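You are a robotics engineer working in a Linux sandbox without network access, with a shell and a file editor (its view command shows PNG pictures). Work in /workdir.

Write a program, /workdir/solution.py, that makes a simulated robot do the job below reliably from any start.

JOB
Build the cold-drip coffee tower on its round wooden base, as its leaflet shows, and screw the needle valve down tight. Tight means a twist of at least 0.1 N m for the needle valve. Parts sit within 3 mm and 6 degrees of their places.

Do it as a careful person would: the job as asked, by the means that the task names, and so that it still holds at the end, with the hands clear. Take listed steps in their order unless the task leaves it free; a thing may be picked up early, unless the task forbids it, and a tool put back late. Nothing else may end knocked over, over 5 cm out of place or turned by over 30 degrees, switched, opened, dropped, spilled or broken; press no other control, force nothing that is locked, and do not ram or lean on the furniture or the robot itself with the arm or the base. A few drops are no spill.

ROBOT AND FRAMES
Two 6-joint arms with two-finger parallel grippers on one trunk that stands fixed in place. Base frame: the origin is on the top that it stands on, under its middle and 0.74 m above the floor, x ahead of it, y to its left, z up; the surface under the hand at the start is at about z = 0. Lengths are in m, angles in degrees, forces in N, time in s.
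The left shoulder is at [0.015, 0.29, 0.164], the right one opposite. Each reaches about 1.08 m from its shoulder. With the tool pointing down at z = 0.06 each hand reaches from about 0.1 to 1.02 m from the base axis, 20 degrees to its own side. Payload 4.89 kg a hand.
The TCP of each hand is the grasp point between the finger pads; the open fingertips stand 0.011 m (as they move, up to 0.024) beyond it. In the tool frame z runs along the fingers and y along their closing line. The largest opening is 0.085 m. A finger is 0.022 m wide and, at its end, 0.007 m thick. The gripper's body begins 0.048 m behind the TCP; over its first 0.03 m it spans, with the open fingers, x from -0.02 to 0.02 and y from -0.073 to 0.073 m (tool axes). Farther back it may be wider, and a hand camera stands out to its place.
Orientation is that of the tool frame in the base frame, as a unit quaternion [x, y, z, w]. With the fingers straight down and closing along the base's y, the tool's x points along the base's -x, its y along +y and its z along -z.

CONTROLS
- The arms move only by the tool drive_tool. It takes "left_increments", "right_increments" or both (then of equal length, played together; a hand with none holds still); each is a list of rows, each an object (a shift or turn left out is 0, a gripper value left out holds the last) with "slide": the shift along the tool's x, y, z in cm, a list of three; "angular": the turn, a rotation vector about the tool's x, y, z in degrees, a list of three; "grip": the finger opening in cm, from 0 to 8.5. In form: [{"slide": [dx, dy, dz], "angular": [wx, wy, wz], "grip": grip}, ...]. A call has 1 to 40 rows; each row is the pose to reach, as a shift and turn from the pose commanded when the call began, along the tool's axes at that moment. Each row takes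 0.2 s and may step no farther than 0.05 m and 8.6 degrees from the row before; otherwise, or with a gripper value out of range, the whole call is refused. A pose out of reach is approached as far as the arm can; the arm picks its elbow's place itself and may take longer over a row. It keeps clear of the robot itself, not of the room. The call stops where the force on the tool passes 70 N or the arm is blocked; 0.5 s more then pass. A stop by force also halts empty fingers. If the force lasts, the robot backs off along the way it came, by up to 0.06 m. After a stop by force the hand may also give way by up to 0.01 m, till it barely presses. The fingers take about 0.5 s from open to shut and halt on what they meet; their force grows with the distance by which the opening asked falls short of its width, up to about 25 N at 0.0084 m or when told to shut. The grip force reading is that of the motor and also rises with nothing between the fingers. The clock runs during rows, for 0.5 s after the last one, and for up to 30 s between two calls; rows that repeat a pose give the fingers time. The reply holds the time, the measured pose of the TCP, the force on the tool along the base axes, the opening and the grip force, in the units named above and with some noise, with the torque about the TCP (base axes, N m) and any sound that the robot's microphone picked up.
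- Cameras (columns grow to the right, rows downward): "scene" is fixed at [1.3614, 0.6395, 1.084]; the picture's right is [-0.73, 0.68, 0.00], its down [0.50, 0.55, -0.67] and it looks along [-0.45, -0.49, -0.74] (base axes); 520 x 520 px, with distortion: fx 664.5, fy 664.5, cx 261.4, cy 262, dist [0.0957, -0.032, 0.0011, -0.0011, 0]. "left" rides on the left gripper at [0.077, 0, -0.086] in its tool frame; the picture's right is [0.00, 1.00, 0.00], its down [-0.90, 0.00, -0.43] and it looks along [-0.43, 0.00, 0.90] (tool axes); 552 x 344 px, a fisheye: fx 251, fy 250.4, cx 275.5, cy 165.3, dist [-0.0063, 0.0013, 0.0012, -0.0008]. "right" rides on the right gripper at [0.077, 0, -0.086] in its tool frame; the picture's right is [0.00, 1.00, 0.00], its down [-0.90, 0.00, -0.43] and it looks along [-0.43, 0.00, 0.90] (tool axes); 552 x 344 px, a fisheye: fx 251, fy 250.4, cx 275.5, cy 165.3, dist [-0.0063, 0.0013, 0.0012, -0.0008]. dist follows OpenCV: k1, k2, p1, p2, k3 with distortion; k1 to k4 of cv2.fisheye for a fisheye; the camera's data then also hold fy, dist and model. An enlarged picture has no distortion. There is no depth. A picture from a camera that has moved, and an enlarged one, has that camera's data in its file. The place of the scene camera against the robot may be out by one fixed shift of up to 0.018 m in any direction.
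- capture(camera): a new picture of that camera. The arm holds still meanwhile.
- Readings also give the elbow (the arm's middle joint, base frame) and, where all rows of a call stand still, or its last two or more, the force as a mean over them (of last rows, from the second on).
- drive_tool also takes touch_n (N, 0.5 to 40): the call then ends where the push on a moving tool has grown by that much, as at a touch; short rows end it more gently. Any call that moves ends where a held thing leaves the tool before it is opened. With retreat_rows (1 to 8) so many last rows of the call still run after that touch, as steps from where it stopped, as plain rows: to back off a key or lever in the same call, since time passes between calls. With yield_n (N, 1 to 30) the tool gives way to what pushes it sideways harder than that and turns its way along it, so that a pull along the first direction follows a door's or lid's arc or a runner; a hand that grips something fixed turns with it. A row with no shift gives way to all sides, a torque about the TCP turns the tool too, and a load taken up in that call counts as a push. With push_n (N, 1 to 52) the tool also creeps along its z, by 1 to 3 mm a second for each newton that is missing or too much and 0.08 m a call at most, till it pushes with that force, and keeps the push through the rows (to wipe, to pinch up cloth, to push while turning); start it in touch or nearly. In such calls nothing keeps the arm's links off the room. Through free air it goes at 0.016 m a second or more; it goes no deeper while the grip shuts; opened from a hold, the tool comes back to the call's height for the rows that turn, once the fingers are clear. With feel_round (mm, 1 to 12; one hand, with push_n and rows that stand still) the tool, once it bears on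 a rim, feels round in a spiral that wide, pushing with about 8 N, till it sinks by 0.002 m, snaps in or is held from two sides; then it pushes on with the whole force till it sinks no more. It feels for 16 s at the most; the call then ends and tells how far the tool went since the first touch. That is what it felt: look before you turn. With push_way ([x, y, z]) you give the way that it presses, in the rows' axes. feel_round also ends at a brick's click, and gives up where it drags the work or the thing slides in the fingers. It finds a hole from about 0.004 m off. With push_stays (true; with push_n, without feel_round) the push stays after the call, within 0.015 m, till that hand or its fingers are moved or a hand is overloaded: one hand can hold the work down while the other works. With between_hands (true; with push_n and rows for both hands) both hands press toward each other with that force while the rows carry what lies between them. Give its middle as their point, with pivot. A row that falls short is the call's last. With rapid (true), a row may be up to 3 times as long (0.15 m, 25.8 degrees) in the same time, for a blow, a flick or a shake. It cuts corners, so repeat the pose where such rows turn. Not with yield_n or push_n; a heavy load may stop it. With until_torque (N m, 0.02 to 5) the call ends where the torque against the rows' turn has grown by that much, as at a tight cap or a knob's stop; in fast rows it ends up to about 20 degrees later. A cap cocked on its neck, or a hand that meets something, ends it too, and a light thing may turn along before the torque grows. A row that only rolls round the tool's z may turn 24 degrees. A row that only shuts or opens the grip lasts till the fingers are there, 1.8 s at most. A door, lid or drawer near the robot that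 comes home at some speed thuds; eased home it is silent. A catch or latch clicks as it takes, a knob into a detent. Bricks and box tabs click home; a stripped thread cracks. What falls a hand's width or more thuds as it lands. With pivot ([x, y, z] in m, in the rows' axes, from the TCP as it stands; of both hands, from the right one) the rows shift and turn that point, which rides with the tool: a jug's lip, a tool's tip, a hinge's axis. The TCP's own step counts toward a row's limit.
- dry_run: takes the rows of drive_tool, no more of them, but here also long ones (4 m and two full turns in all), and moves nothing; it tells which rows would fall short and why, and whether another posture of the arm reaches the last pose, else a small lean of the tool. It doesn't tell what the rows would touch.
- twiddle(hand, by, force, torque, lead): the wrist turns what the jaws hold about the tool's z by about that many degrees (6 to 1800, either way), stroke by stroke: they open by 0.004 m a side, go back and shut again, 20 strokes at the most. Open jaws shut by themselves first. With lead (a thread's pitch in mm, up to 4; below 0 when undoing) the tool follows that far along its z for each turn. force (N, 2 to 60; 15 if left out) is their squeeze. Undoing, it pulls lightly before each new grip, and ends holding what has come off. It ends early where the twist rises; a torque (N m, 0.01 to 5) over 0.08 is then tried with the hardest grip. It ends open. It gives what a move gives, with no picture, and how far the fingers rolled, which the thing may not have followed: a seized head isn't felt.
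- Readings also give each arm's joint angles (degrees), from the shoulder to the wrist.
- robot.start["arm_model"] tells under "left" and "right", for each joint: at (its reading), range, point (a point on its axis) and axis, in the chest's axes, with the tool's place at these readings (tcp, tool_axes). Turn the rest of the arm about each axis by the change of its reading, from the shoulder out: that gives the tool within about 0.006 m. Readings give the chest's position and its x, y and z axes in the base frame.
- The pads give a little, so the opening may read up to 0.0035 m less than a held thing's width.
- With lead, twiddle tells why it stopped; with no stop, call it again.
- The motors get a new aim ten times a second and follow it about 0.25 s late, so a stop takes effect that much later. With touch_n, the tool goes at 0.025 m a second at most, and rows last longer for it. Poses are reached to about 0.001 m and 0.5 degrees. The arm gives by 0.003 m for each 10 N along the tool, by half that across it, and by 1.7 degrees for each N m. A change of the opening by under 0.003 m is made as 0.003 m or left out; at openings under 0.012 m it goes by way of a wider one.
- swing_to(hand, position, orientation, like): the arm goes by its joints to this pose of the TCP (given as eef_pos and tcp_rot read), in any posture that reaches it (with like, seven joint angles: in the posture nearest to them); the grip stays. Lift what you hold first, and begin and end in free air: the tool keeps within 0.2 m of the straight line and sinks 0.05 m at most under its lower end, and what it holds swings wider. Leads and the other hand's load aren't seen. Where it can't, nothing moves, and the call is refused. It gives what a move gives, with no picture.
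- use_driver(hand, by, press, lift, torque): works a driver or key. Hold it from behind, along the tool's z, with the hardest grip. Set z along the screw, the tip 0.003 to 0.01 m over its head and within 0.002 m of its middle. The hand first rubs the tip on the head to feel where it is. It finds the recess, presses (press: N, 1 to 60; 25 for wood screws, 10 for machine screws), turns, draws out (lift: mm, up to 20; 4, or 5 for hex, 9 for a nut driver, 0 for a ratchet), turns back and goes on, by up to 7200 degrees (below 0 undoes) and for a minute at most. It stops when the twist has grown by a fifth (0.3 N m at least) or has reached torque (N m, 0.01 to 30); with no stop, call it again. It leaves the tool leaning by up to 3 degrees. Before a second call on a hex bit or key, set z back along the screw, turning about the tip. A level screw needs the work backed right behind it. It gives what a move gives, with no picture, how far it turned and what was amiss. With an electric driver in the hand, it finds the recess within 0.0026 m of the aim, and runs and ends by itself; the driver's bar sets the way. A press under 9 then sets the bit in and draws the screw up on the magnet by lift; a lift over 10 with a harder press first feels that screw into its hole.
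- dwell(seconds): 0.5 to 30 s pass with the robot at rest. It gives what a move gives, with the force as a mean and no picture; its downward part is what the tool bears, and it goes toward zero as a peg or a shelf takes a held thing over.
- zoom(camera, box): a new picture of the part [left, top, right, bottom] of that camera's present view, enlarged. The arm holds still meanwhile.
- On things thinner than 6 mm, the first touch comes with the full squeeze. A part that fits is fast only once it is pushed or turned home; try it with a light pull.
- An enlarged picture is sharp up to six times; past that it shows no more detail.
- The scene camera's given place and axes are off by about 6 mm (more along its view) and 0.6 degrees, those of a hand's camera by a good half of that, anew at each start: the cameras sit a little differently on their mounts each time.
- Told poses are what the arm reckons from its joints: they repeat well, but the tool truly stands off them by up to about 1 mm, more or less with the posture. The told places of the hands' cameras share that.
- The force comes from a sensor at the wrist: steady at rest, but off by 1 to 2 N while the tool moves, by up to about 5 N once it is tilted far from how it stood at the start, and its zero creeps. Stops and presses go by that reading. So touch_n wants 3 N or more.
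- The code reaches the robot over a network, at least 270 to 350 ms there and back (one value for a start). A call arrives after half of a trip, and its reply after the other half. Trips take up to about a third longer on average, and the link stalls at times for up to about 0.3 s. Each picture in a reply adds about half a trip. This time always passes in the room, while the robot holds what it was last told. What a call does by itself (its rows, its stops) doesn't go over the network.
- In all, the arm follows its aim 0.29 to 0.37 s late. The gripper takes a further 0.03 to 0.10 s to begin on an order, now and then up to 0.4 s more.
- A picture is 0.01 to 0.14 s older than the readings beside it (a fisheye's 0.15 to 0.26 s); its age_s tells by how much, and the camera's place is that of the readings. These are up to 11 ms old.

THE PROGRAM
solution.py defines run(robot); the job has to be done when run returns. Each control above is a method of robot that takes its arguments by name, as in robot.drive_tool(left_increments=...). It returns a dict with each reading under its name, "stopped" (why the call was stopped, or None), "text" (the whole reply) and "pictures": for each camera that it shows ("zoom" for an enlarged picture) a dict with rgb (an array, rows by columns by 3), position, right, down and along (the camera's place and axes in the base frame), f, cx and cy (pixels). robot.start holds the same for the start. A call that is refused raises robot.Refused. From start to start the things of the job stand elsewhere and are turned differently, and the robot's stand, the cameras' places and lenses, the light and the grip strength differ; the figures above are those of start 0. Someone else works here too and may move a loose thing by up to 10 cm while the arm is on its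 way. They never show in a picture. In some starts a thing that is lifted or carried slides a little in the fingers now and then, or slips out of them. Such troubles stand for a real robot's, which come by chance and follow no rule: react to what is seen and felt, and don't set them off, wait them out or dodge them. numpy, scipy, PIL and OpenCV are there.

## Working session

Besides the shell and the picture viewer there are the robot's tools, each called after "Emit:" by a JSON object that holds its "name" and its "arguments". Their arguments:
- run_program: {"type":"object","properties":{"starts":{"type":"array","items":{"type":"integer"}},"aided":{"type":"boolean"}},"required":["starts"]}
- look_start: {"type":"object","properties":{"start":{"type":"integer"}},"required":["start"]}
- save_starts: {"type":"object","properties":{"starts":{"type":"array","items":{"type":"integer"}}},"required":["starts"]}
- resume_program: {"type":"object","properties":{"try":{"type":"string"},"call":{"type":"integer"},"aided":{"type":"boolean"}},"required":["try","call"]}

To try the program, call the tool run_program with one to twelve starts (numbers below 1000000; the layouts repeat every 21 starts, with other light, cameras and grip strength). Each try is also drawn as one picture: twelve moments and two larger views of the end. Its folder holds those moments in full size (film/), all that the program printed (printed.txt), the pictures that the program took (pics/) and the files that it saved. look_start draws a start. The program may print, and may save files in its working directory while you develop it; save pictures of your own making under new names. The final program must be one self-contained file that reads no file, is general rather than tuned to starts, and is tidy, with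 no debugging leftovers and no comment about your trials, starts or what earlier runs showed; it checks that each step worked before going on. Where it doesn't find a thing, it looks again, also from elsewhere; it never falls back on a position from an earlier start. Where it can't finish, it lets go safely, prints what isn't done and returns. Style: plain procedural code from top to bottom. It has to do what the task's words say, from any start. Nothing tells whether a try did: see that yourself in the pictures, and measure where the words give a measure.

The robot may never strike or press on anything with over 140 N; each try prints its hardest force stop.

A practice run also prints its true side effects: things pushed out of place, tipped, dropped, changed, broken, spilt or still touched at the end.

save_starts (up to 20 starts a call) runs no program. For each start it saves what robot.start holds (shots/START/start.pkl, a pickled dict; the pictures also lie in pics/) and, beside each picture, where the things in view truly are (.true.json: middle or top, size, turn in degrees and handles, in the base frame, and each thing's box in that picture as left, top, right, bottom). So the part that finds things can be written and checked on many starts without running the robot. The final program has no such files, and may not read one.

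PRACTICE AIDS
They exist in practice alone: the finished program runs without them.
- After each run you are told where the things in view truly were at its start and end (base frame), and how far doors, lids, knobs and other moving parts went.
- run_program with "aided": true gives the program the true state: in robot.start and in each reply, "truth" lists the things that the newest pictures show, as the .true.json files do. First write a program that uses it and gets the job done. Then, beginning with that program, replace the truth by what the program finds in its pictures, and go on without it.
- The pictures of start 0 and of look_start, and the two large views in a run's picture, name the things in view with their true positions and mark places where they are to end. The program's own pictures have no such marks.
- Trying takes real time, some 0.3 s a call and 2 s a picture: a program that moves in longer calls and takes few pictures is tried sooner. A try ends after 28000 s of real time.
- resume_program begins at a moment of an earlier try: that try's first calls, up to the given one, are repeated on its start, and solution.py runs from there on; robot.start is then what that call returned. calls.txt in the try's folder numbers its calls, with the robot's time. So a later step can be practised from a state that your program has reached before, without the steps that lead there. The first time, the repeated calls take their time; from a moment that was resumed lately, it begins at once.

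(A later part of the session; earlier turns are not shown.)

View /workdir/tmp/a.png

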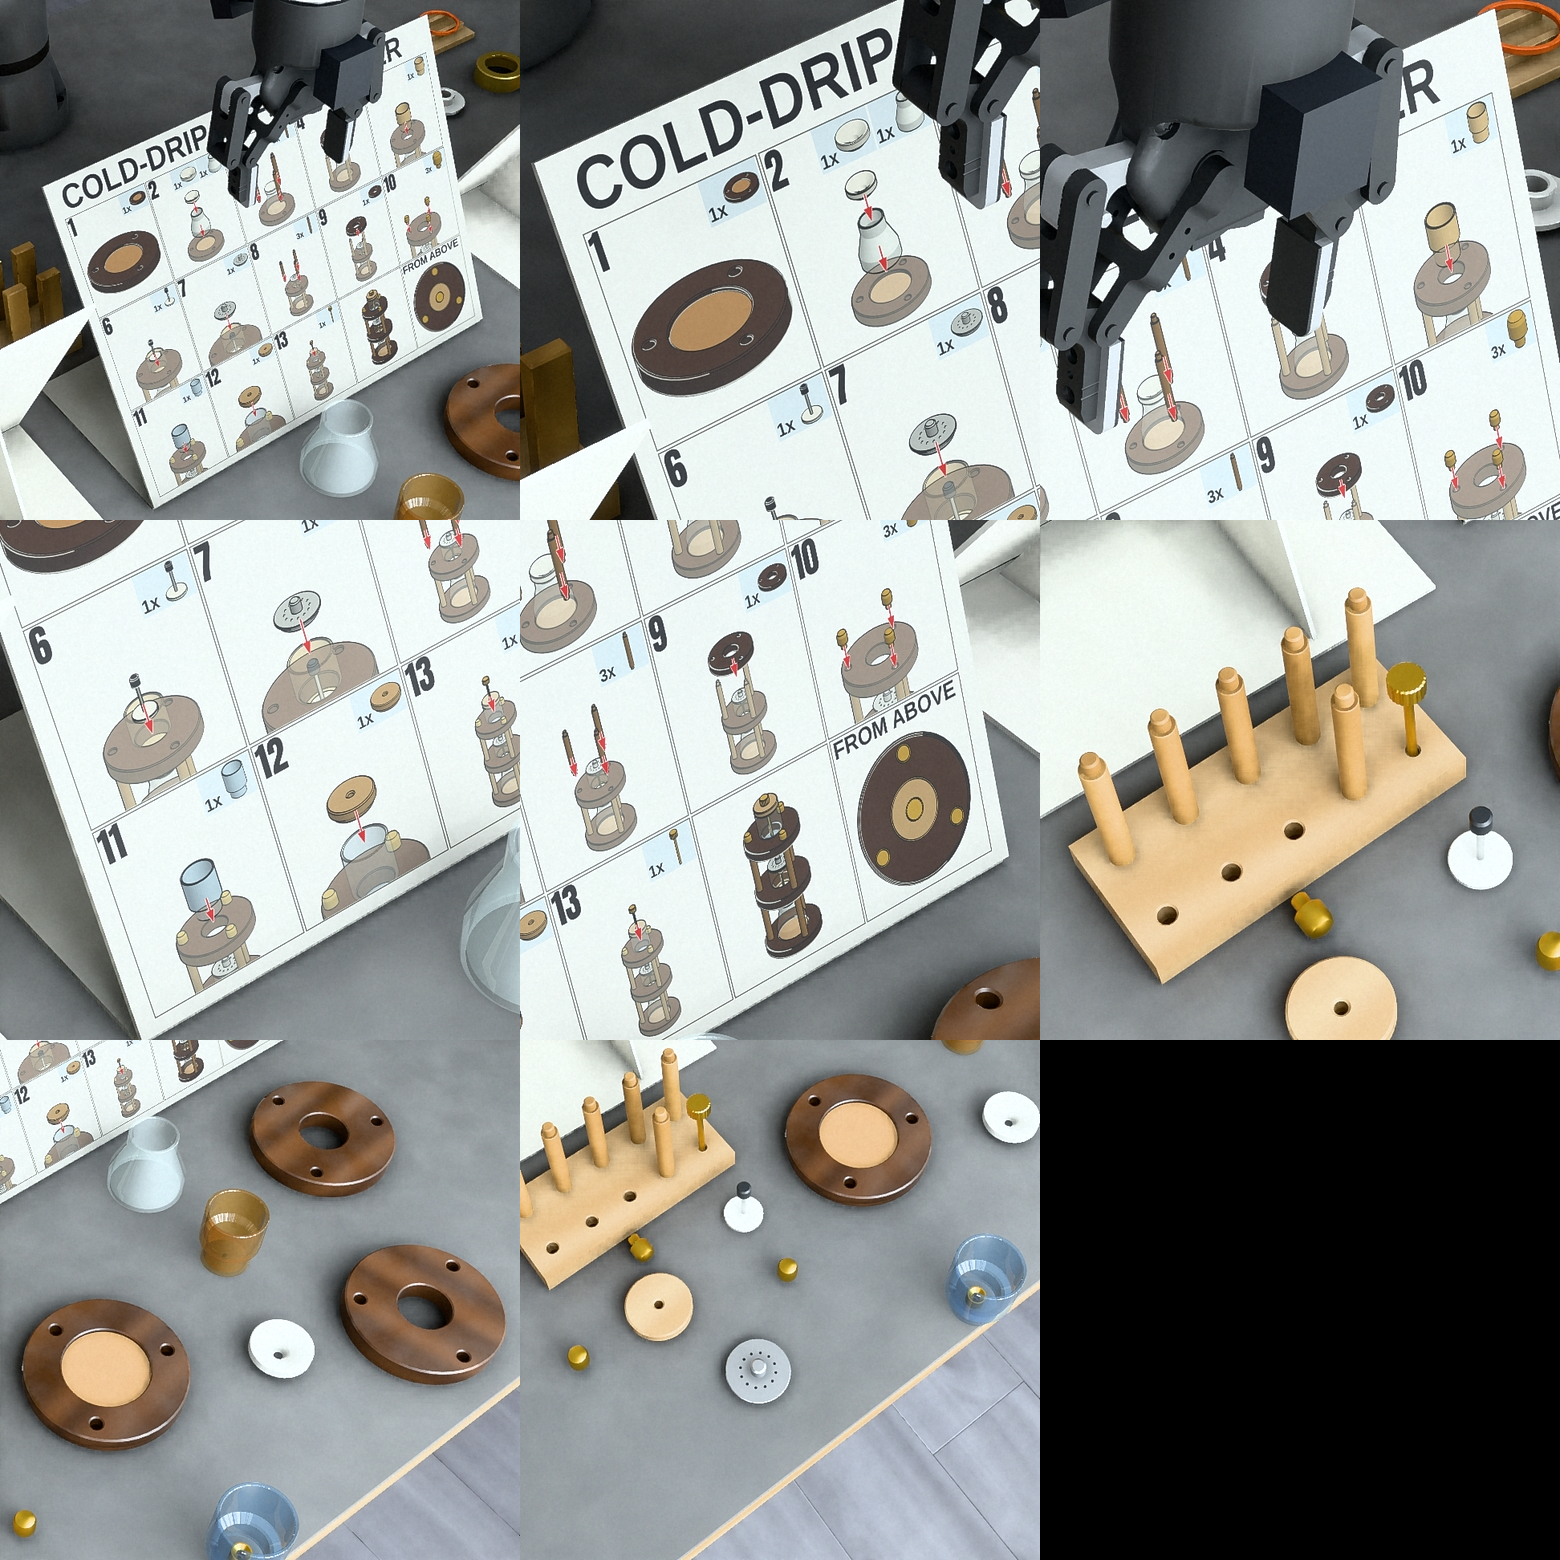

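```bash
cd /workdir; python3 -c "
import json,pickle,numpy as np
np.set_printoptions(precision=3,suppress=True,linewidth=200)
for s in range(20):
    d=pickle.load(open(f'shots/{s}/start.pkl','rb'))
    T={}
    for c in ('scene','left','right'):
        for t in json.load(open(f'shots/{s}/pics/000_{c}.true.json'))['things']:
            T[(t['name'],tuple(t['centre']))]=t
    print('==',s,'L',d['left_eef_pos'],'R',d['right_eef_pos'],'cam',d['pictures']['scene']['position'],d['pictures']['scene']['f'],'fish f',d['pictures']['left']['f'],d['pictures']['left']['rgb'].shape)
    print('   ', '; '.join(f\"{k[0].split()[-1]} {k[1][0]:.2f},{k[1][1]:.2f}\"+(f\" TILT{t['tilt']}\" if t['tilt'] else '')+(f\" y{t['yaw']:.0f}\" if 'base' in k[0] else '') for k,t in T.items() if 'post' not in k[0] or t['tilt']), [ (k[1][:2],t['yaw']) for k,t in T.items() if 'post' in k[0]][0])
names={}
for s in range(20):
    for c in ('scene','left','right'):
        for t in json.load(open(f'shots/{s}/pics/000_{c}.true.json'))['things']:
            names.setdefault(t['name'],set()).add((tuple(t['size']),tuple(t['foot_top_z'])))
for k,v in names.items(): print(k,v)
"
```

```text
== 0 L [0.5503, 0.1088, 0.3149] R [0.523, -0.343, 0.3119] cam [1.361 0.639 1.084] 664.5 fish f 251.0 (344, 552, 3)
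    base 0.80,-0.03 y4; finial 0.80,-0.24; finial 0.81,-0.19; finial 0.66,0.03; ring 0.95,0.27; ring 0.75,0.32; carafe 0.77,0.12; funnel 0.95,-0.02; chamber 0.91,0.11; filter 0.93,-0.12 ((0.733, -0.193), 90.0)
== 1 L [0.6404, 0.3484, 0.2977] R [0.5452, -0.1316, 0.3184] cam [ 1.227 -0.195  0.883] 458.5 fish f 251.0 (344, 552, 3)
    base 0.86,0.20 y102; finial 0.89,-0.13; finial 0.84,-0.03 TILT90; finial 0.93,0.06; ring 0.98,0.47; ring 0.78,0.55; carafe 0.72,0.37; funnel 0.93,0.34; chamber 0.83,0.38; filter 0.86,0.07 ((0.791, 0.031), 92.0)
== 2 L [0.526, 0.1979, 0.2609] R [0.4938, -0.2668, 0.2451] cam [1.243 0.609 0.615] 492.8 fish f 251.0 (344, 552, 3)
    base 0.83,-0.03 y89; finial 0.95,-0.31; finial 0.72,-0.03; finial 0.91,-0.15; ring 0.92,0.31; ring 0.73,0.33; carafe 0.73,0.16; funnel 0.95,0.18; chamber 0.86,0.15; filter 0.85,-0.18 ((0.733, -0.193), 90.0)
== 3 L [0.5176, 0.2161, 0.3224] R [0.657, -0.442, 0.2479] cam [ 1.483 -1.163  1.157] 687.9 fish f 251.0 (344, 552, 3)
    base 0.82,-0.01 y90; finial 0.70,-0.40; finial 0.77,-0.11; finial 0.81,-0.34; ring 0.93,0.26; ring 0.74,0.35; carafe 0.77,0.16; funnel 0.69,-0.03; chamber 0.95,0.12; filter 0.96,-0.29 ((0.735, -0.205), 91.0)
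== 4 L [0.5678, 0.2896, 0.3104] R [0.6306, -0.3008, 0.3221] cam [ 1.559 -0.761  0.8  ] 687.9 fish f 251.0 (344, 552, 3)
    base 0.83,0.02 y94; finial 0.70,-0.35; finial 0.68,0.09; finial 0.79,-0.28; ring 0.92,0.32; ring 0.74,0.34; carafe 0.75,0.18; funnel 0.94,0.18; chamber 0.84,0.17; filter 0.80,-0.36 ((0.733, -0.143), 90.0)
== 5 L [0.5956, 0.238, 0.3488] R [0.5485, -0.2892, 0.3451] cam [ 1.198 -0.397  0.853] 471.1 fish f 251.0 (344, 552, 3)
    base 0.83,-0.01 y88; finial 0.91,-0.32; finial 0.85,-0.31; finial 0.95,-0.34; ring 0.90,0.35; ring 0.72,0.30; carafe 0.72,0.14; funnel 0.85,0.22; chamber 0.84,0.12; filter 0.94,-0.12 ((0.733, -0.193), 90.0)
== 6 L [0.5879, 0.1411, 0.328] R [0.5069, -0.2406, 0.3304] cam [ 1.359 -0.969  0.769] 687.9 fish f 251.0 (344, 552, 3)
    base 0.80,-0.03 y90; finial 0.90,-0.24; finial 0.94,-0.20; finial 0.87,-0.32; ring 0.91,0.29; ring 0.75,0.27; carafe 0.78,0.13; funnel 0.93,0.05; chamber 0.86,0.14; filter 0.99,-0.20 ((0.738, -0.234), 89.0)
== 7 L [0.5441, 0.1388, 0.3101] R [0.5734, -0.2483, 0.2788] cam [1.171 0.816 1.092] 687.9 fish f 251.0 (344, 552, 3)
    base 0.82,-0.01 y90; finial 0.67,-0.41; finial 0.91,-0.22; finial 0.71,-0.06; ring 0.92,0.30; ring 0.72,0.34; carafe 0.74,0.16; funnel 0.97,0.15; chamber 0.94,0.05; filter 0.71,0.05 ((0.737, -0.193), 89.0)
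== 8 L [0.6598, 0.4199, 0.2594] R [0.5325, -0.1773, 0.2877] cam [ 1.392 -0.406  0.734] 498.2 fish f 251.0 (344, 552, 3)
    base 0.86,0.18 y-89; finial 0.80,-0.15; finial 1.00,-0.11; finial 0.87,-0.15; ring 0.92,0.50; ring 0.76,0.54; carafe 0.79,0.32; funnel 0.93,0.30; chamber 0.73,0.42; filter 0.71,0.18 ((0.727, 0.001), 91.0)
== 9 L [0.6362, 0.3327, 0.3292] R [0.5364, -0.1642, 0.2933] cam [ 1.392 -0.555  0.99 ] 639.3 fish f 251.0 (344, 552, 3)
    base 0.76,0.19 y5; finial 0.85,-0.03; finial 0.84,-0.10; finial 0.73,-0.21; ring 0.90,0.56; ring 0.73,0.47; carafe 0.74,0.32; funnel 0.92,0.28; chamber 0.89,0.40; filter 0.88,0.19 ((0.776, -0.013), 80.0)
== 10 L [0.5062, 0.2422, 0.3289] R [0.5343, -0.1712, 0.2632] cam [ 1.251 -0.214  0.868] 432.7 fish f 251.0 (344, 552, 3)
    base 0.87,0.15 y-160; finial 0.78,-0.02; finial 0.84,-0.16; finial 0.84,-0.19; ring 0.91,0.58; ring 0.70,0.48; carafe 0.76,0.32; funnel 0.95,0.41; chamber 0.86,0.30; filter 0.69,0.23 ((0.733, 0.007), 90.0)
== 11 L [0.5163, 0.2198, 0.2998] R [0.4946, -0.2656, 0.2862] cam [ 1.405 -0.576  1.131] 668.1 fish f 251.0 (344, 552, 3)
    base 0.96,0.01 y-174; finial 0.98,-0.19; finial 0.80,-0.03; finial 0.78,0.00; ring 0.91,0.39; ring 0.74,0.34; carafe 0.73,0.16; funnel 0.94,0.14; chamber 0.82,0.07; filter 0.92,-0.14 ((0.734, -0.187), 89.0)
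== 12 L [0.5819, 0.1305, 0.2545] R [0.4987, -0.2572, 0.3284] cam [1.05  0.73  0.744] 514.1 fish f 251.0 (344, 552, 3)
    base 0.82,0.00 y102; finial 0.91,-0.34; finial 0.86,-0.31; finial 0.80,-0.40; ring 0.92,0.25; ring 0.74,0.40; carafe 0.71,0.20; funnel 0.97,0.06; chamber 0.98,-0.07; filter 0.94,-0.19 ((0.749, -0.174), 88.0)
== 13 L [0.5337, 0.1742, 0.2895] R [0.6818, -0.4353, 0.2793] cam [ 1.305 -0.622  0.715] 438.8 fish f 251.0 (344, 552, 3)
    base 0.81,0.04 y86; finial 0.93,-0.21; finial 0.99,-0.15; finial 0.94,-0.05; ring 0.91,0.36; ring 0.72,0.33; carafe 0.88,-0.12; funnel 0.82,0.19; chamber 0.66,0.12; filter 0.98,-0.30 ((0.751, -0.135), 91.0)
== 14 L [0.5847, 0.143, 0.3054] R [0.6342, -0.2682, 0.2937] cam [1.183 0.82  1.091] 687.9 fish f 251.0 (344, 552, 3)
    base 0.84,0.04 y-170; finial 0.69,0.00; finial 0.89,-0.23; finial 0.85,-0.29; ring 0.92,0.34; ring 0.76,0.37; carafe 0.80,0.18; funnel 0.94,-0.14; chamber 0.92,0.18; filter 0.97,-0.04 ((0.742, -0.132), 84.0)
== 15 L [0.5986, 0.469, 0.2978] R [0.5571, -0.0652, 0.2484] cam [1.329 0.824 1.091] 673.2 fish f 251.0 (344, 552, 3)
    base 0.79,0.23 y-100; finial 0.82,-0.02; finial 0.74,-0.16; finial 0.95,0.09; ring 0.96,0.50; ring 0.78,0.54; carafe 0.79,0.40; funnel 0.90,0.36; chamber 1.02,0.26; filter 1.02,0.12 ((0.783, 0.057), 90.0)
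== 16 L [0.6174, 0.3163, 0.2983] R [0.5945, -0.2997, 0.2627] cam [1.438 0.819 1.099] 666.7 fish f 251.0 (344, 552, 3)
    base 0.87,0.14 y90; finial 0.83,-0.01; finial 0.84,-0.10; finial 0.91,-0.12; ring 0.95,0.50; ring 0.78,0.49; carafe 0.86,0.35; funnel 0.98,0.27; chamber 0.90,0.26; filter 0.75,0.15 ((0.783, -0.043), 90.0)
== 17 L [0.6383, 0.2312, 0.2412] R [0.502, -0.3243, 0.2945] cam [ 1.232 -0.907  0.87 ] 649.2 fish f 251.0 (344, 552, 3)
    base 0.82,-0.01 y87; finial 0.79,-0.26; finial 0.71,-0.10; finial 0.79,-0.35; ring 0.90,0.27; ring 0.70,0.29; carafe 0.68,0.09; funnel 0.94,0.14; chamber 0.95,0.05; filter 0.99,-0.02 ((0.733, -0.193), 90.0)
== 18 L [0.5984, 0.2503, 0.3231] R [0.5657, -0.286, 0.2639] cam [ 1.383 -0.805  0.881] 599.0 fish f 251.0 (344, 552, 3)
    base 0.87,0.14 y90; finial 0.84,-0.03; finial 0.86,-0.16; finial 0.77,0.07; ring 1.00,0.47; ring 0.80,0.53; carafe 0.77,0.31; funnel 1.05,0.12; chamber 0.95,0.29; filter 0.91,-0.04 ((0.785, -0.041), 87.0)
== 19 L [0.5109, 0.2315, 0.3499] R [0.514, -0.2253, 0.2744] cam [1.383 0.895 0.953] 673.4 fish f 251.0 (344, 552, 3)
    base 0.87,0.12 y87; finial 0.75,0.05; finial 0.79,-0.24 TILT90; finial 0.89,-0.23; ring 0.96,0.46; ring 0.79,0.45; carafe 0.76,0.31; funnel 1.00,0.14; chamber 0.98,0.29; filter 0.98,0.07 ((0.783, -0.043), 90.0)
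tower base {((0.14, 0.14, 0.02), (0.0, 0.02))}
tower post {((0.015, 0.015, 0.114), (0.013, 0.127))}
brass finial {((0.018, 0.018, 0.026), (0.0, 0.027)), ((0.018, 0.018, 0.026), (-0.004, 0.021))}
tower ring {((0.136, 0.136, 0.02), (0.0, 0.02))}
small carafe {((0.072, 0.072, 0.072), (0.0, 0.072))}
drip funnel {((0.054, 0.054, 0.017), (0.0, 0.017))}
amber coffee chamber {((0.055, 0.055, 0.066), (0.0, 0.066))}
stemmed filter {((0.037, 0.037, 0.054), (0.0, 0.054))}
```

View /workdir/tmp/m1.png

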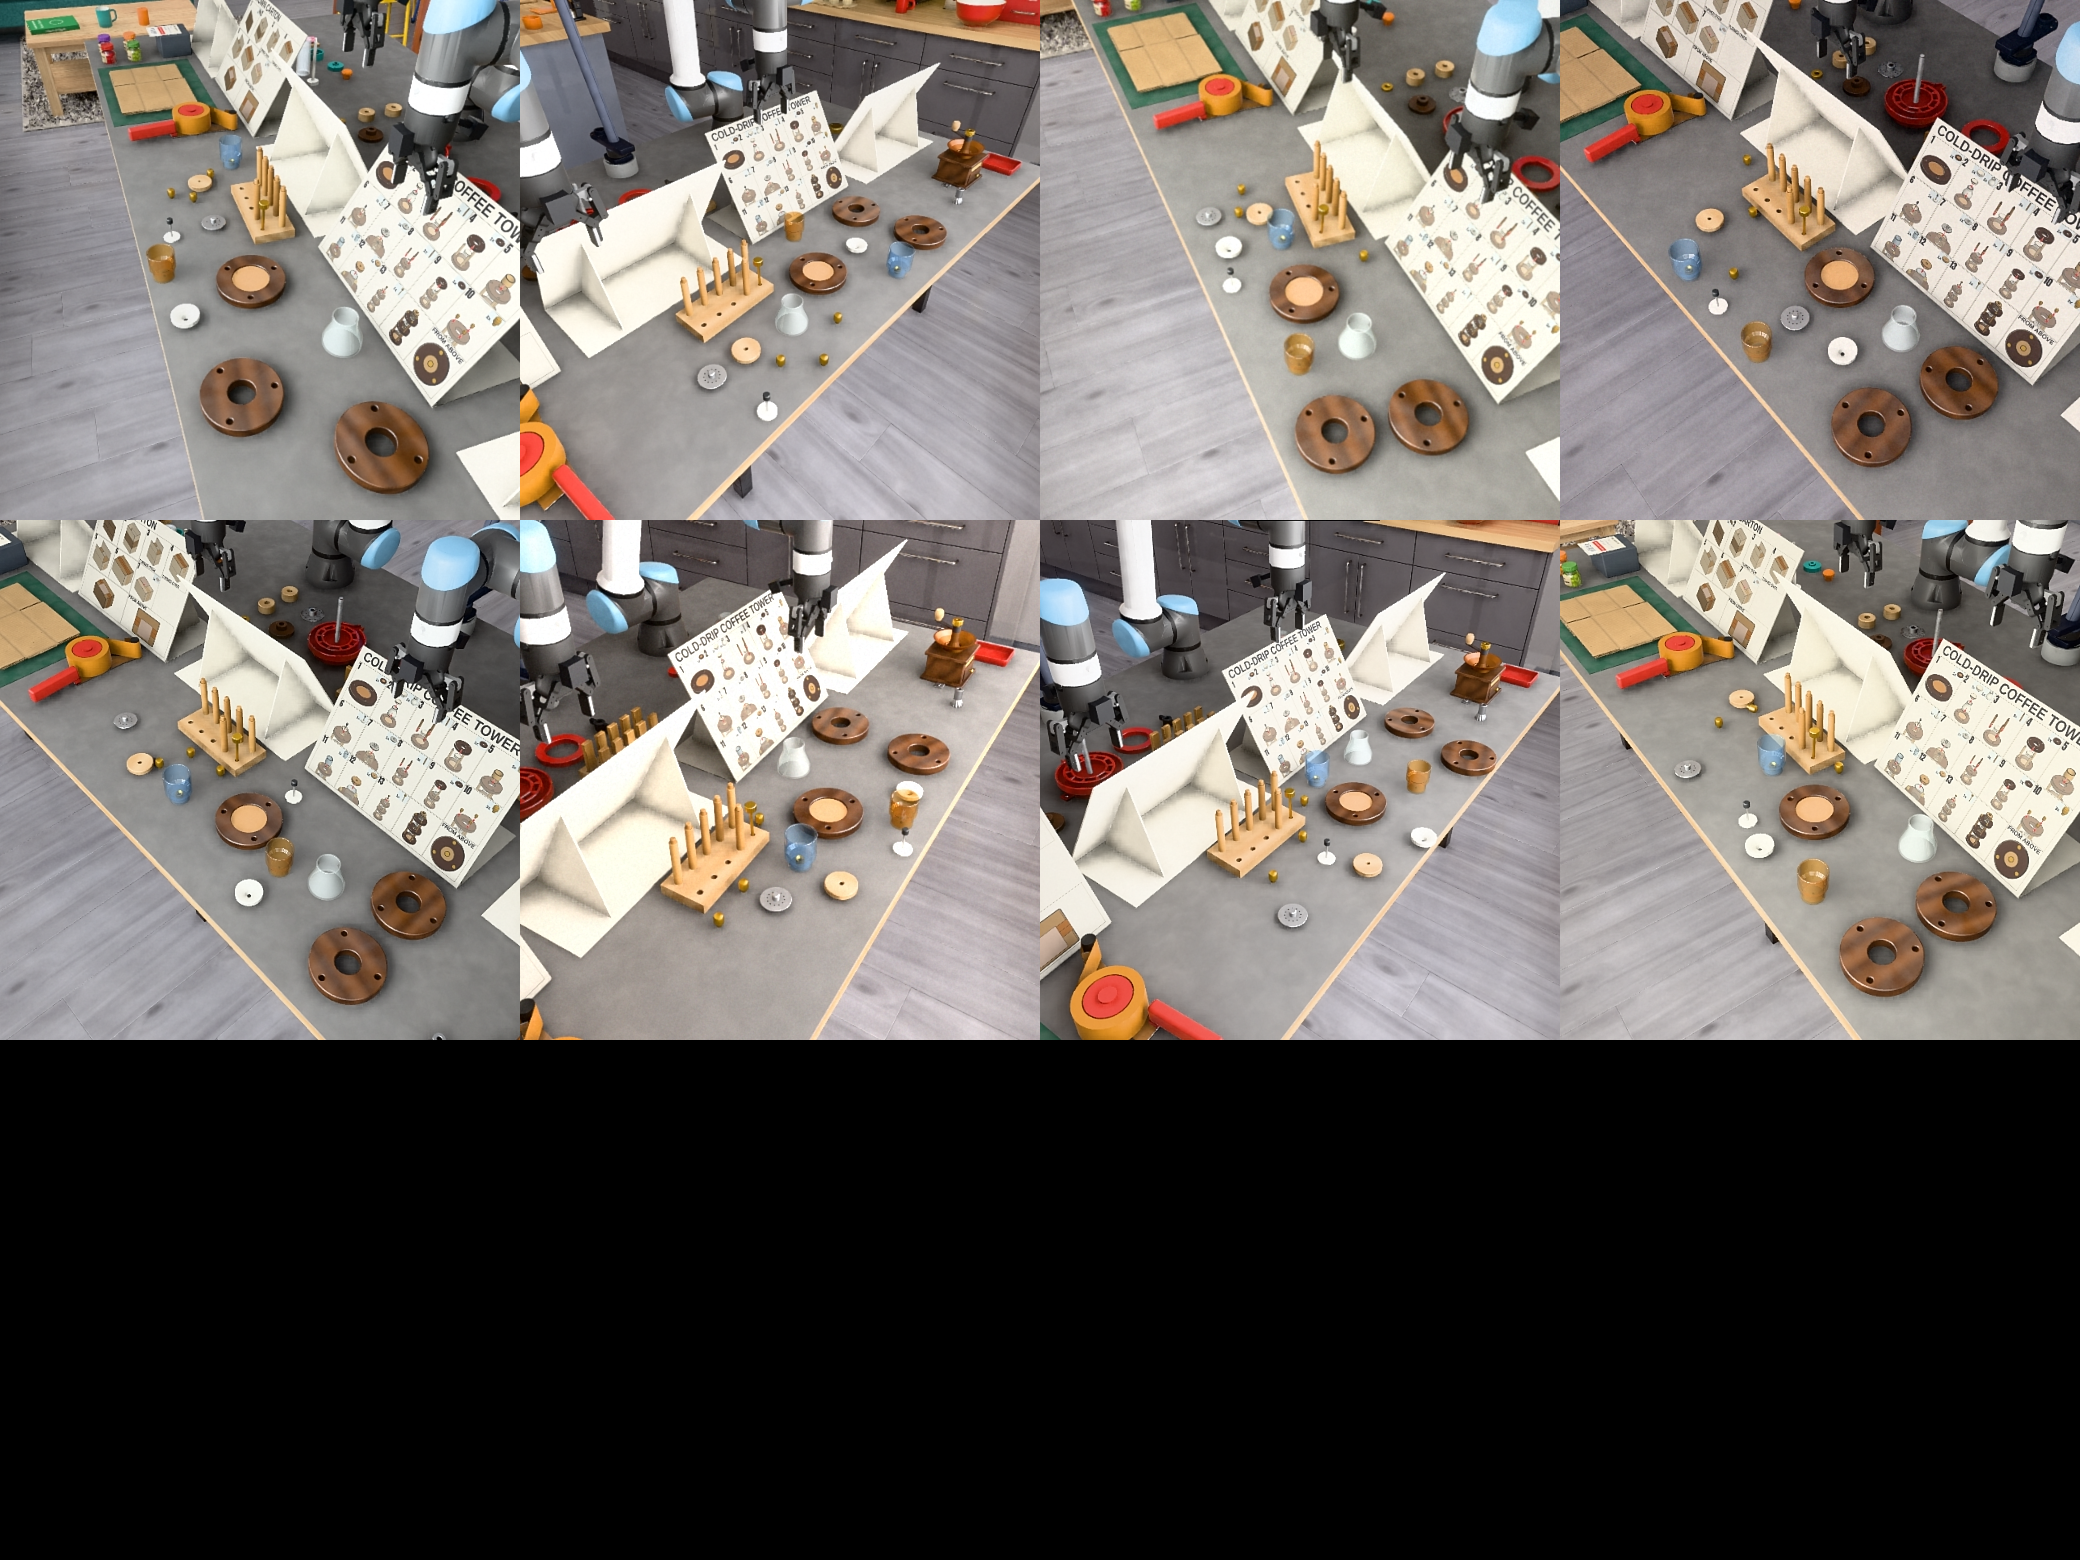

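```bash
cd /workdir; cat > dev.py <<'E'
"""Development helpers (exploration only)."""
import numpy as np, cv2, json, pickle, time
from scipy.spatial.transform import Rotation as Rot, Slerp
np.set_printoptions(precision=4,suppress=True,linewidth=200)
S={}
def init(robot):
    S['robot']=robot; S['last']=robot.start; S['cmd']={}
    for h in('left','right'): S['cmd'][h]=meas(h)
def note(r):
    if 'left_eef_pos' in r or 'right_eef_pos' in r: S['last']={**S['last'],**r}
    return r
def meas(h):
    r=S['last']; return np.array(r[h+'_eef_pos']),Rot.from_quat(r[h+'_tcp_rot']).as_matrix()
def ori(az,tilt):
    """az: heading of tool -x (deg); tilt: tool z leans toward that heading (deg)"""
    return (Rot.from_euler('z',az,degrees=True)*Rot.from_euler('y',180-tilt,degrees=True)).as_matrix()
def rows(h,way,grip=None,step=0.04,dang=7.5):
    p0,R0=S['cmd'][h]; out=[]; p,R=p0,R0
    for p1,R1 in way:
        p1=np.array(p1,float); R1=R if R1 is None else R1
        rv=Rot.from_matrix(R.T@R1).as_rotvec()
        n=max(1,int(np.ceil(max(np.linalg.norm(p1-p)/step,np.degrees(np.linalg.norm(rv))/dang))))
        for k in range(1,n+1):
            out.append((p+(p1-p)*k/n,R@Rot.from_rotvec(rv*k/n).as_matrix()))
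        p,R=p1,R1
    return out
def go(h,way,grip=None,step=0.04,dang=7.5,hold=0,show=True,**kw):
    poses=rows(h,way,grip,step,dang); poses+= [poses[-1]]*hold
    for i in range(0,len(poses),40):
        p0,R0=S['cmd'][h]
        rs=[dict(slide=(R0.T@(p-p0)*100).tolist(),angular=Rot.from_matrix(R0.T@R).as_rotvec(degrees=True).tolist()) for p,R in poses[i:i+40]]
        if grip is not None:
            for r in rs: r['grip']=grip*100
        r=note(S['robot'].drive_tool(**{h+'_increments':rs},**kw))
        S['cmd'][h]=poses[i:i+40][-1]
        if r['stopped'] or 'push_n' in kw or 'yield_n' in kw: S['cmd'][h]=meas(h)
        if show: rep(h,r,poses[i:i+40][-1])
        if r['stopped']: break
    return r
def rep(h,r,tgt=None):
    p,R=meas(h)
    e='' if tgt is None else f' err {(p-tgt[0])*1000} mm {Rot.from_matrix(R@tgt[1].T).as_rotvec(degrees=True).round(2)}'
    print(f"t={r.get('time')} {h} p={p}{e} F={r.get(h+'_contact_force')} M={r.get(h+'_moment')} w={r.get(h+'_grip_width')} gf={r.get(h+'_gripper_force')} q={r.get(h+'_joint angles')} stop={r['stopped']} extra={[k for k in r if not k.startswith(('left_','right_','chest')) and k not in('time','stopped','text','truth','pictures')]}")
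def grip(h,w,hold=0):
    r=note(S['robot'].drive_tool(**{h+'_increments':[dict(grip=w*100)]*(1+hold)})); rep(h,r); return r
def project(c,P):
    P=np.atleast_2d(np.array(P,float))-c['position']
    x,y,z=P@np.array(c['right']),P@np.array(c['down']),P@np.array(c['along'])
    if c.get('model')=='fisheye':
        r=np.hypot(x,y)+1e-12; t=np.arctan2(r,z); k=c['dist']; td=t*(1+k[0]*t**2+k[1]*t**4+k[2]*t**6+k[3]*t**8)
        a,b=x/r*td,y/r*td
    else:
        a,b=x/z,y/z
        if 'dist' in c:
            k1,k2,p1,p2,k3=c['dist']; r2=a*a+b*b; g=1+k1*r2+k2*r2**2+k3*r2**3
            a,b=a*g+2*p1*a*b+p2*(r2+2*a*a),b*g+p1*(r2+2*b*b)+2*p2*a*b
    return np.c_[c['f']*a+c['cx'],c.get('fy',c['f'])*b+c['cy']]
def ray(c,uv):
    uv=np.atleast_2d(np.array(uv,float)); a=(uv[:,0]-c['cx'])/c['f']; b=(uv[:,1]-c['cy'])/c.get('fy',c['f'])
    if c.get('model')=='fisheye':
        td=np.hypot(a,b)+1e-12; t=td.copy(); k=c['dist']
        for _ in range(8): t=td/(1+k[0]*t**2+k[1]*t**4+k[2]*t**6+k[3]*t**8)
        d=np.c_[a/td*np.sin(t),b/td*np.sin(t),np.cos(t)]
    else:
        if 'dist' in c:
            k1,k2,p1,p2,k3=c['dist']; a0,b0=a,b
            for _ in range(10):
                r2=a*a+b*b; g=1+k1*r2+k2*r2**2+k3*r2**3
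                a,b=(a0-2*p1*a*b-p2*(r2+2*a*a))/g,(b0-p1*(r2+2*b*b)-2*p2*a*b)/g
        d=np.c_[a,b,np.ones(len(a))]
    d=d@np.array([c['right'],c['down'],c['along']]); return d/np.linalg.norm(d,axis=1)[:,None]
def onz(c,uv,z):
    d=ray(c,uv); o=np.array(c['position']); return o+d*((z-o[2])/d[:,2])[:,None]
def tri(obs):
    A=np.zeros((3,3)); b=np.zeros(3)
    for c,uv in obs:
        d=ray(c,uv)[0]; M=np.eye(3)-np.outer(d,d); A+=M; b+=M@np.array(c['position'])
    return np.linalg.solve(A,b)
def load(path):
    c=json.load(open(path.replace('.png','')+'.json'))
    for k in('position','right','down','along'): c[k]=np.array(c[k])
    c['rgb']=cv2.imread(path.replace('.png','')+'.png')[:,:,::-1].copy(); return c
def cap(name):
    r=note(S['robot'].capture(camera=name)); return r['pictures'][name],r
def zoom(name,box):
    r=note(S['robot'].zoom(camera=name,box=[float(b) for b in box])); return r['pictures']['zoom'],r
def zoom_at(name,c,P,rad):
    uv=project(c,P)[0]; h=c['f']*rad/np.linalg.norm(np.array(P)-c['position'])
    H,W=c['rgb'].shape[:2]
    return zoom(name,[max(0,uv[0]-h),max(0,uv[1]-h),min(W,uv[0]+h),min(H,uv[1]+h)])
E
cat > solution.py <<'E'
import sys; sys.path.insert(0,'/workdir')
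from dev import *
def run(robot):
    init(robot)
    t=time.time()
    go('left',[((0.55,0.11,0.36),None),((0.72,0.2,0.36),ori(-90,0))])
    print(time.time()-t, S['last']['text'])
    go('right',[((0.55,-0.34,0.36),None),((0.72,-0.3,0.33),ori(90,0))])
    print(time.time()-t)
    for h in('left','right'):
        c,r=cap(h); print(r['text']); print({k:v for k,v in c.items() if k!='rgb'}); print([x['name'] for x in r['truth']['things']] if isinstance(r['truth'],dict) else r['truth'])
        print(time.time()-t)
        for b in ([176,72,376,272],[20,100,160,240],[76,0,476,344]):
            z,r=zoom(h,b); print(r['text'],z['rgb'].shape); print({k:v for k,v in z.items() if k!='rgb'}); print(r['truth'])
    print(time.time()-t)
    for b in ([120,150,200,260],[100,260,170,320],[200,190,260,280]):
        z,r=zoom('scene',b); print(r['truth'])
    print(time.time()-t)
E
```

```text
(no output)
```

Emit:
{"name": "run_program", "arguments": {"starts": [0], "aided": true}}

```text
start 0: the program ran to its end; ended at 13 s after 13 calls; force stops 0; side effects: none; picture: runs/004_start0/film.png
truly, at the start (base frame, m): tower base middle [0.797, -0.027, 0.01], turned 4.0 degrees; tower post middle [0.733, -0.193, 0.07], turned 90.0 degrees; tower post middle [0.687, -0.319, 0.07], turned 90.0 degrees; tower post middle [0.687, -0.277, 0.07], turned 90.0 degrees; tower post middle [0.687, -0.235, 0.07], turned 90.0 degrees; tower post middle [0.687, -0.193, 0.07], turned 90.0 degrees; tower post middle [0.687, -0.151, 0.07], turned 90.0 degrees; brass finial middle [0.795, -0.237, 0.013], turned 68.0 degrees; brass finial middle [0.805, -0.188, 0.013], turned -91.0 degrees; brass finial middle [0.663, 0.032, 0.013], turned -67.0 degrees; tower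 ring middle [0.946, 0.274, 0.01], turned 180.0 degrees; tower ring middle [0.752, 0.317, 0.01], turned -111.0 degrees; small carafe middle [0.774, 0.125, 0.036], turned 106.0 degrees; drip funnel middle [0.951, -0.019, 0.009], turned -165.0 degrees; amber coffee chamber middle [0.912, 0.107, 0.033], turned -37.0 degrees; stemmed filter middle [0.926, -0.118, 0.027], turned 155.0 degrees
truly, at the end (base frame, m): tower base middle [0.797, -0.027, 0.01], turned 4.0 degrees; tower post middle [0.733, -0.193, 0.07], turned 90.0 degrees; tower post middle [0.687, -0.319, 0.07], turned 90.0 degrees; tower post middle [0.687, -0.277, 0.07], turned 90.0 degrees; tower post middle [0.687, -0.235, 0.07], turned 90.0 degrees; tower post middle [0.687, -0.193, 0.07], turned 90.0 degrees; tower post middle [0.687, -0.151, 0.07], turned 90.0 degrees; brass finial middle [0.795, -0.237, 0.013], turned 68.0 degrees; brass finial middle [0.805, -0.188, 0.013], turned -91.0 degrees; brass finial middle [0.663, 0.032, 0.013], turned -67.0 degrees; tower ring middle [0.946, 0.274, 0.01], turned 180.0 degrees; tower ring middle [0.752, 0.317, 0.01], turned -111.0 degrees; small carafe middle [0.774, 0.125, 0.036], turned 106.0 degrees; drip funnel middle [0.951, -0.019, 0.009], turned -165.0 degrees; amber coffee chamber middle [0.912, 0.107, 0.033], turned -37.0 degrees; stemmed filter middle [0.926, -0.118, 0.027], turned 155.0 degrees
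], 'yaw': -37.0, 'tilt': 0, 'foot_top_z': [0.0, 0.066]}, {'name': 'stemmed filter', 'centre': [0.926, -0.118, 0.027], 'size': [0.037, 0.037, 0.054], 'yaw': 155.0, 'tilt': 0, 'foot_top_z': [0.0, 0.054]}]
[{'name': 'tower base', 'centre': [0.797, -0.027, 0.01], 'size': [0.14, 0.14, 0.02], 'yaw': 4.0, 'tilt': 0, 'foot_top_z': [0.0, 0.02]}, {'name': 'tower post', 'centre': [0.733, -0.193, 0.07], 'size': [0.015, 0.015, 0.114], 'yaw': 90.0, 'tilt': 0, 'foot_top_z': [0.013, 0.127]}, {'name': 'tower post', 'centre': [0.687, -0.319, 0.07], 'size': [0.015, 0.015, 0.114], 'yaw': 90.0, 'tilt': 0, 'foot_top_z': [0.013, 0.127]}, {'name': 'tower post', 'centre': [0.687, -0.277, 0.07], 'size': [0.015, 0.015, 0.114], 'yaw': 90.0, 'tilt': 0, 'foot_top_z': [0.013, 0.127]}, {'name': 'tower post', 'centre': [0.687, -0.235, 0.07], 'size': [0.015, 0.015, 0.114], 'yaw': 90.0, 'tilt': 0, 'foot_top_z': [0.013, 0.127]}, {'name': 'tower post', 'centre': [0.687, -0.193, 0.07], 'size': [0.015, 0.015, 0.114], 'yaw': 90.0, 'tilt': 0, 'foot_top_z': [0.013, 0.127]}, {'name': 'tower post', 'centre': [0.687, -0.151, 0.07], 'size': [0.015, 0.015, 0.114], 'yaw': 90.0, 'tilt': 0, 'foot_top_z': [0.013, 0.127]}, {'name': 'brass finial', 'centre': [0.795, -0.237, 0.013], 'size': [0.018, 0.018, 0.026], 'yaw': 68.0, 'tilt': 0, 'foot_top_z': [0.0, 0.027]}, {'name': 'brass finial', 'centre': [0.805, -0.188, 0.013], 'size': [0.018, 0.018, 0.026], 'yaw': -91.0, 'tilt': 0, 'foot_top_z': [0.0, 0.027]}, {'name': 'brass finial', 'centre': [0.663, 0.032, 0.013], 'size': [0.018, 0.018, 0.026], 'yaw': -67.0, 'tilt': 0, 'foot_top_z': [0.0, 0.027]}, {'name': 'tower ring', 'centre': [0.946, 0.274, 0.01], 'size': [0.136, 0.136, 0.02], 'yaw': 180.0, 'tilt': 0, 'foot_top_z': [0.0, 0.02]}, {'name': 'tower ring', 'centre': [0.752, 0.317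, 0.01], 'size': [0.136, 0.136, 0.02], 'yaw': -111.0, 'tilt': 0, 'foot_top_z': [0.0, 0.02]}, {'name': 'small carafe', 'centre': [0.774, 0.125, 0.036], 'size': [0.072, 0.072, 0.072], 'yaw': 106.0, 'tilt': 0, 'foot_top_z': [0.0, 0.072]}, {'name': 'drip funnel', 'centre': [0.951, -0.019, 0.009], 'size': [0.054, 0.054, 0.017], 'yaw': -165.0, 'tilt': 0, 'foot_top_z': [0.0, 0.017]}, {'name': 'amber coffee chamber', 'centre': [0.912, 0.107, 0.033], 'size': [0.055, 0.055, 0.066], 'yaw': -37.0, 'tilt': 0, 'foot_top_z': [0.0, 0.066]}, {'name': 'stemmed filter', 'centre': [0.926, -0.118, 0.027], 'size': [0.037, 0.037, 0.054], 'yaw': 155.0, 'tilt': 0, 'foot_top_z': [0.0, 0.054]}]
9.604369401931763
```

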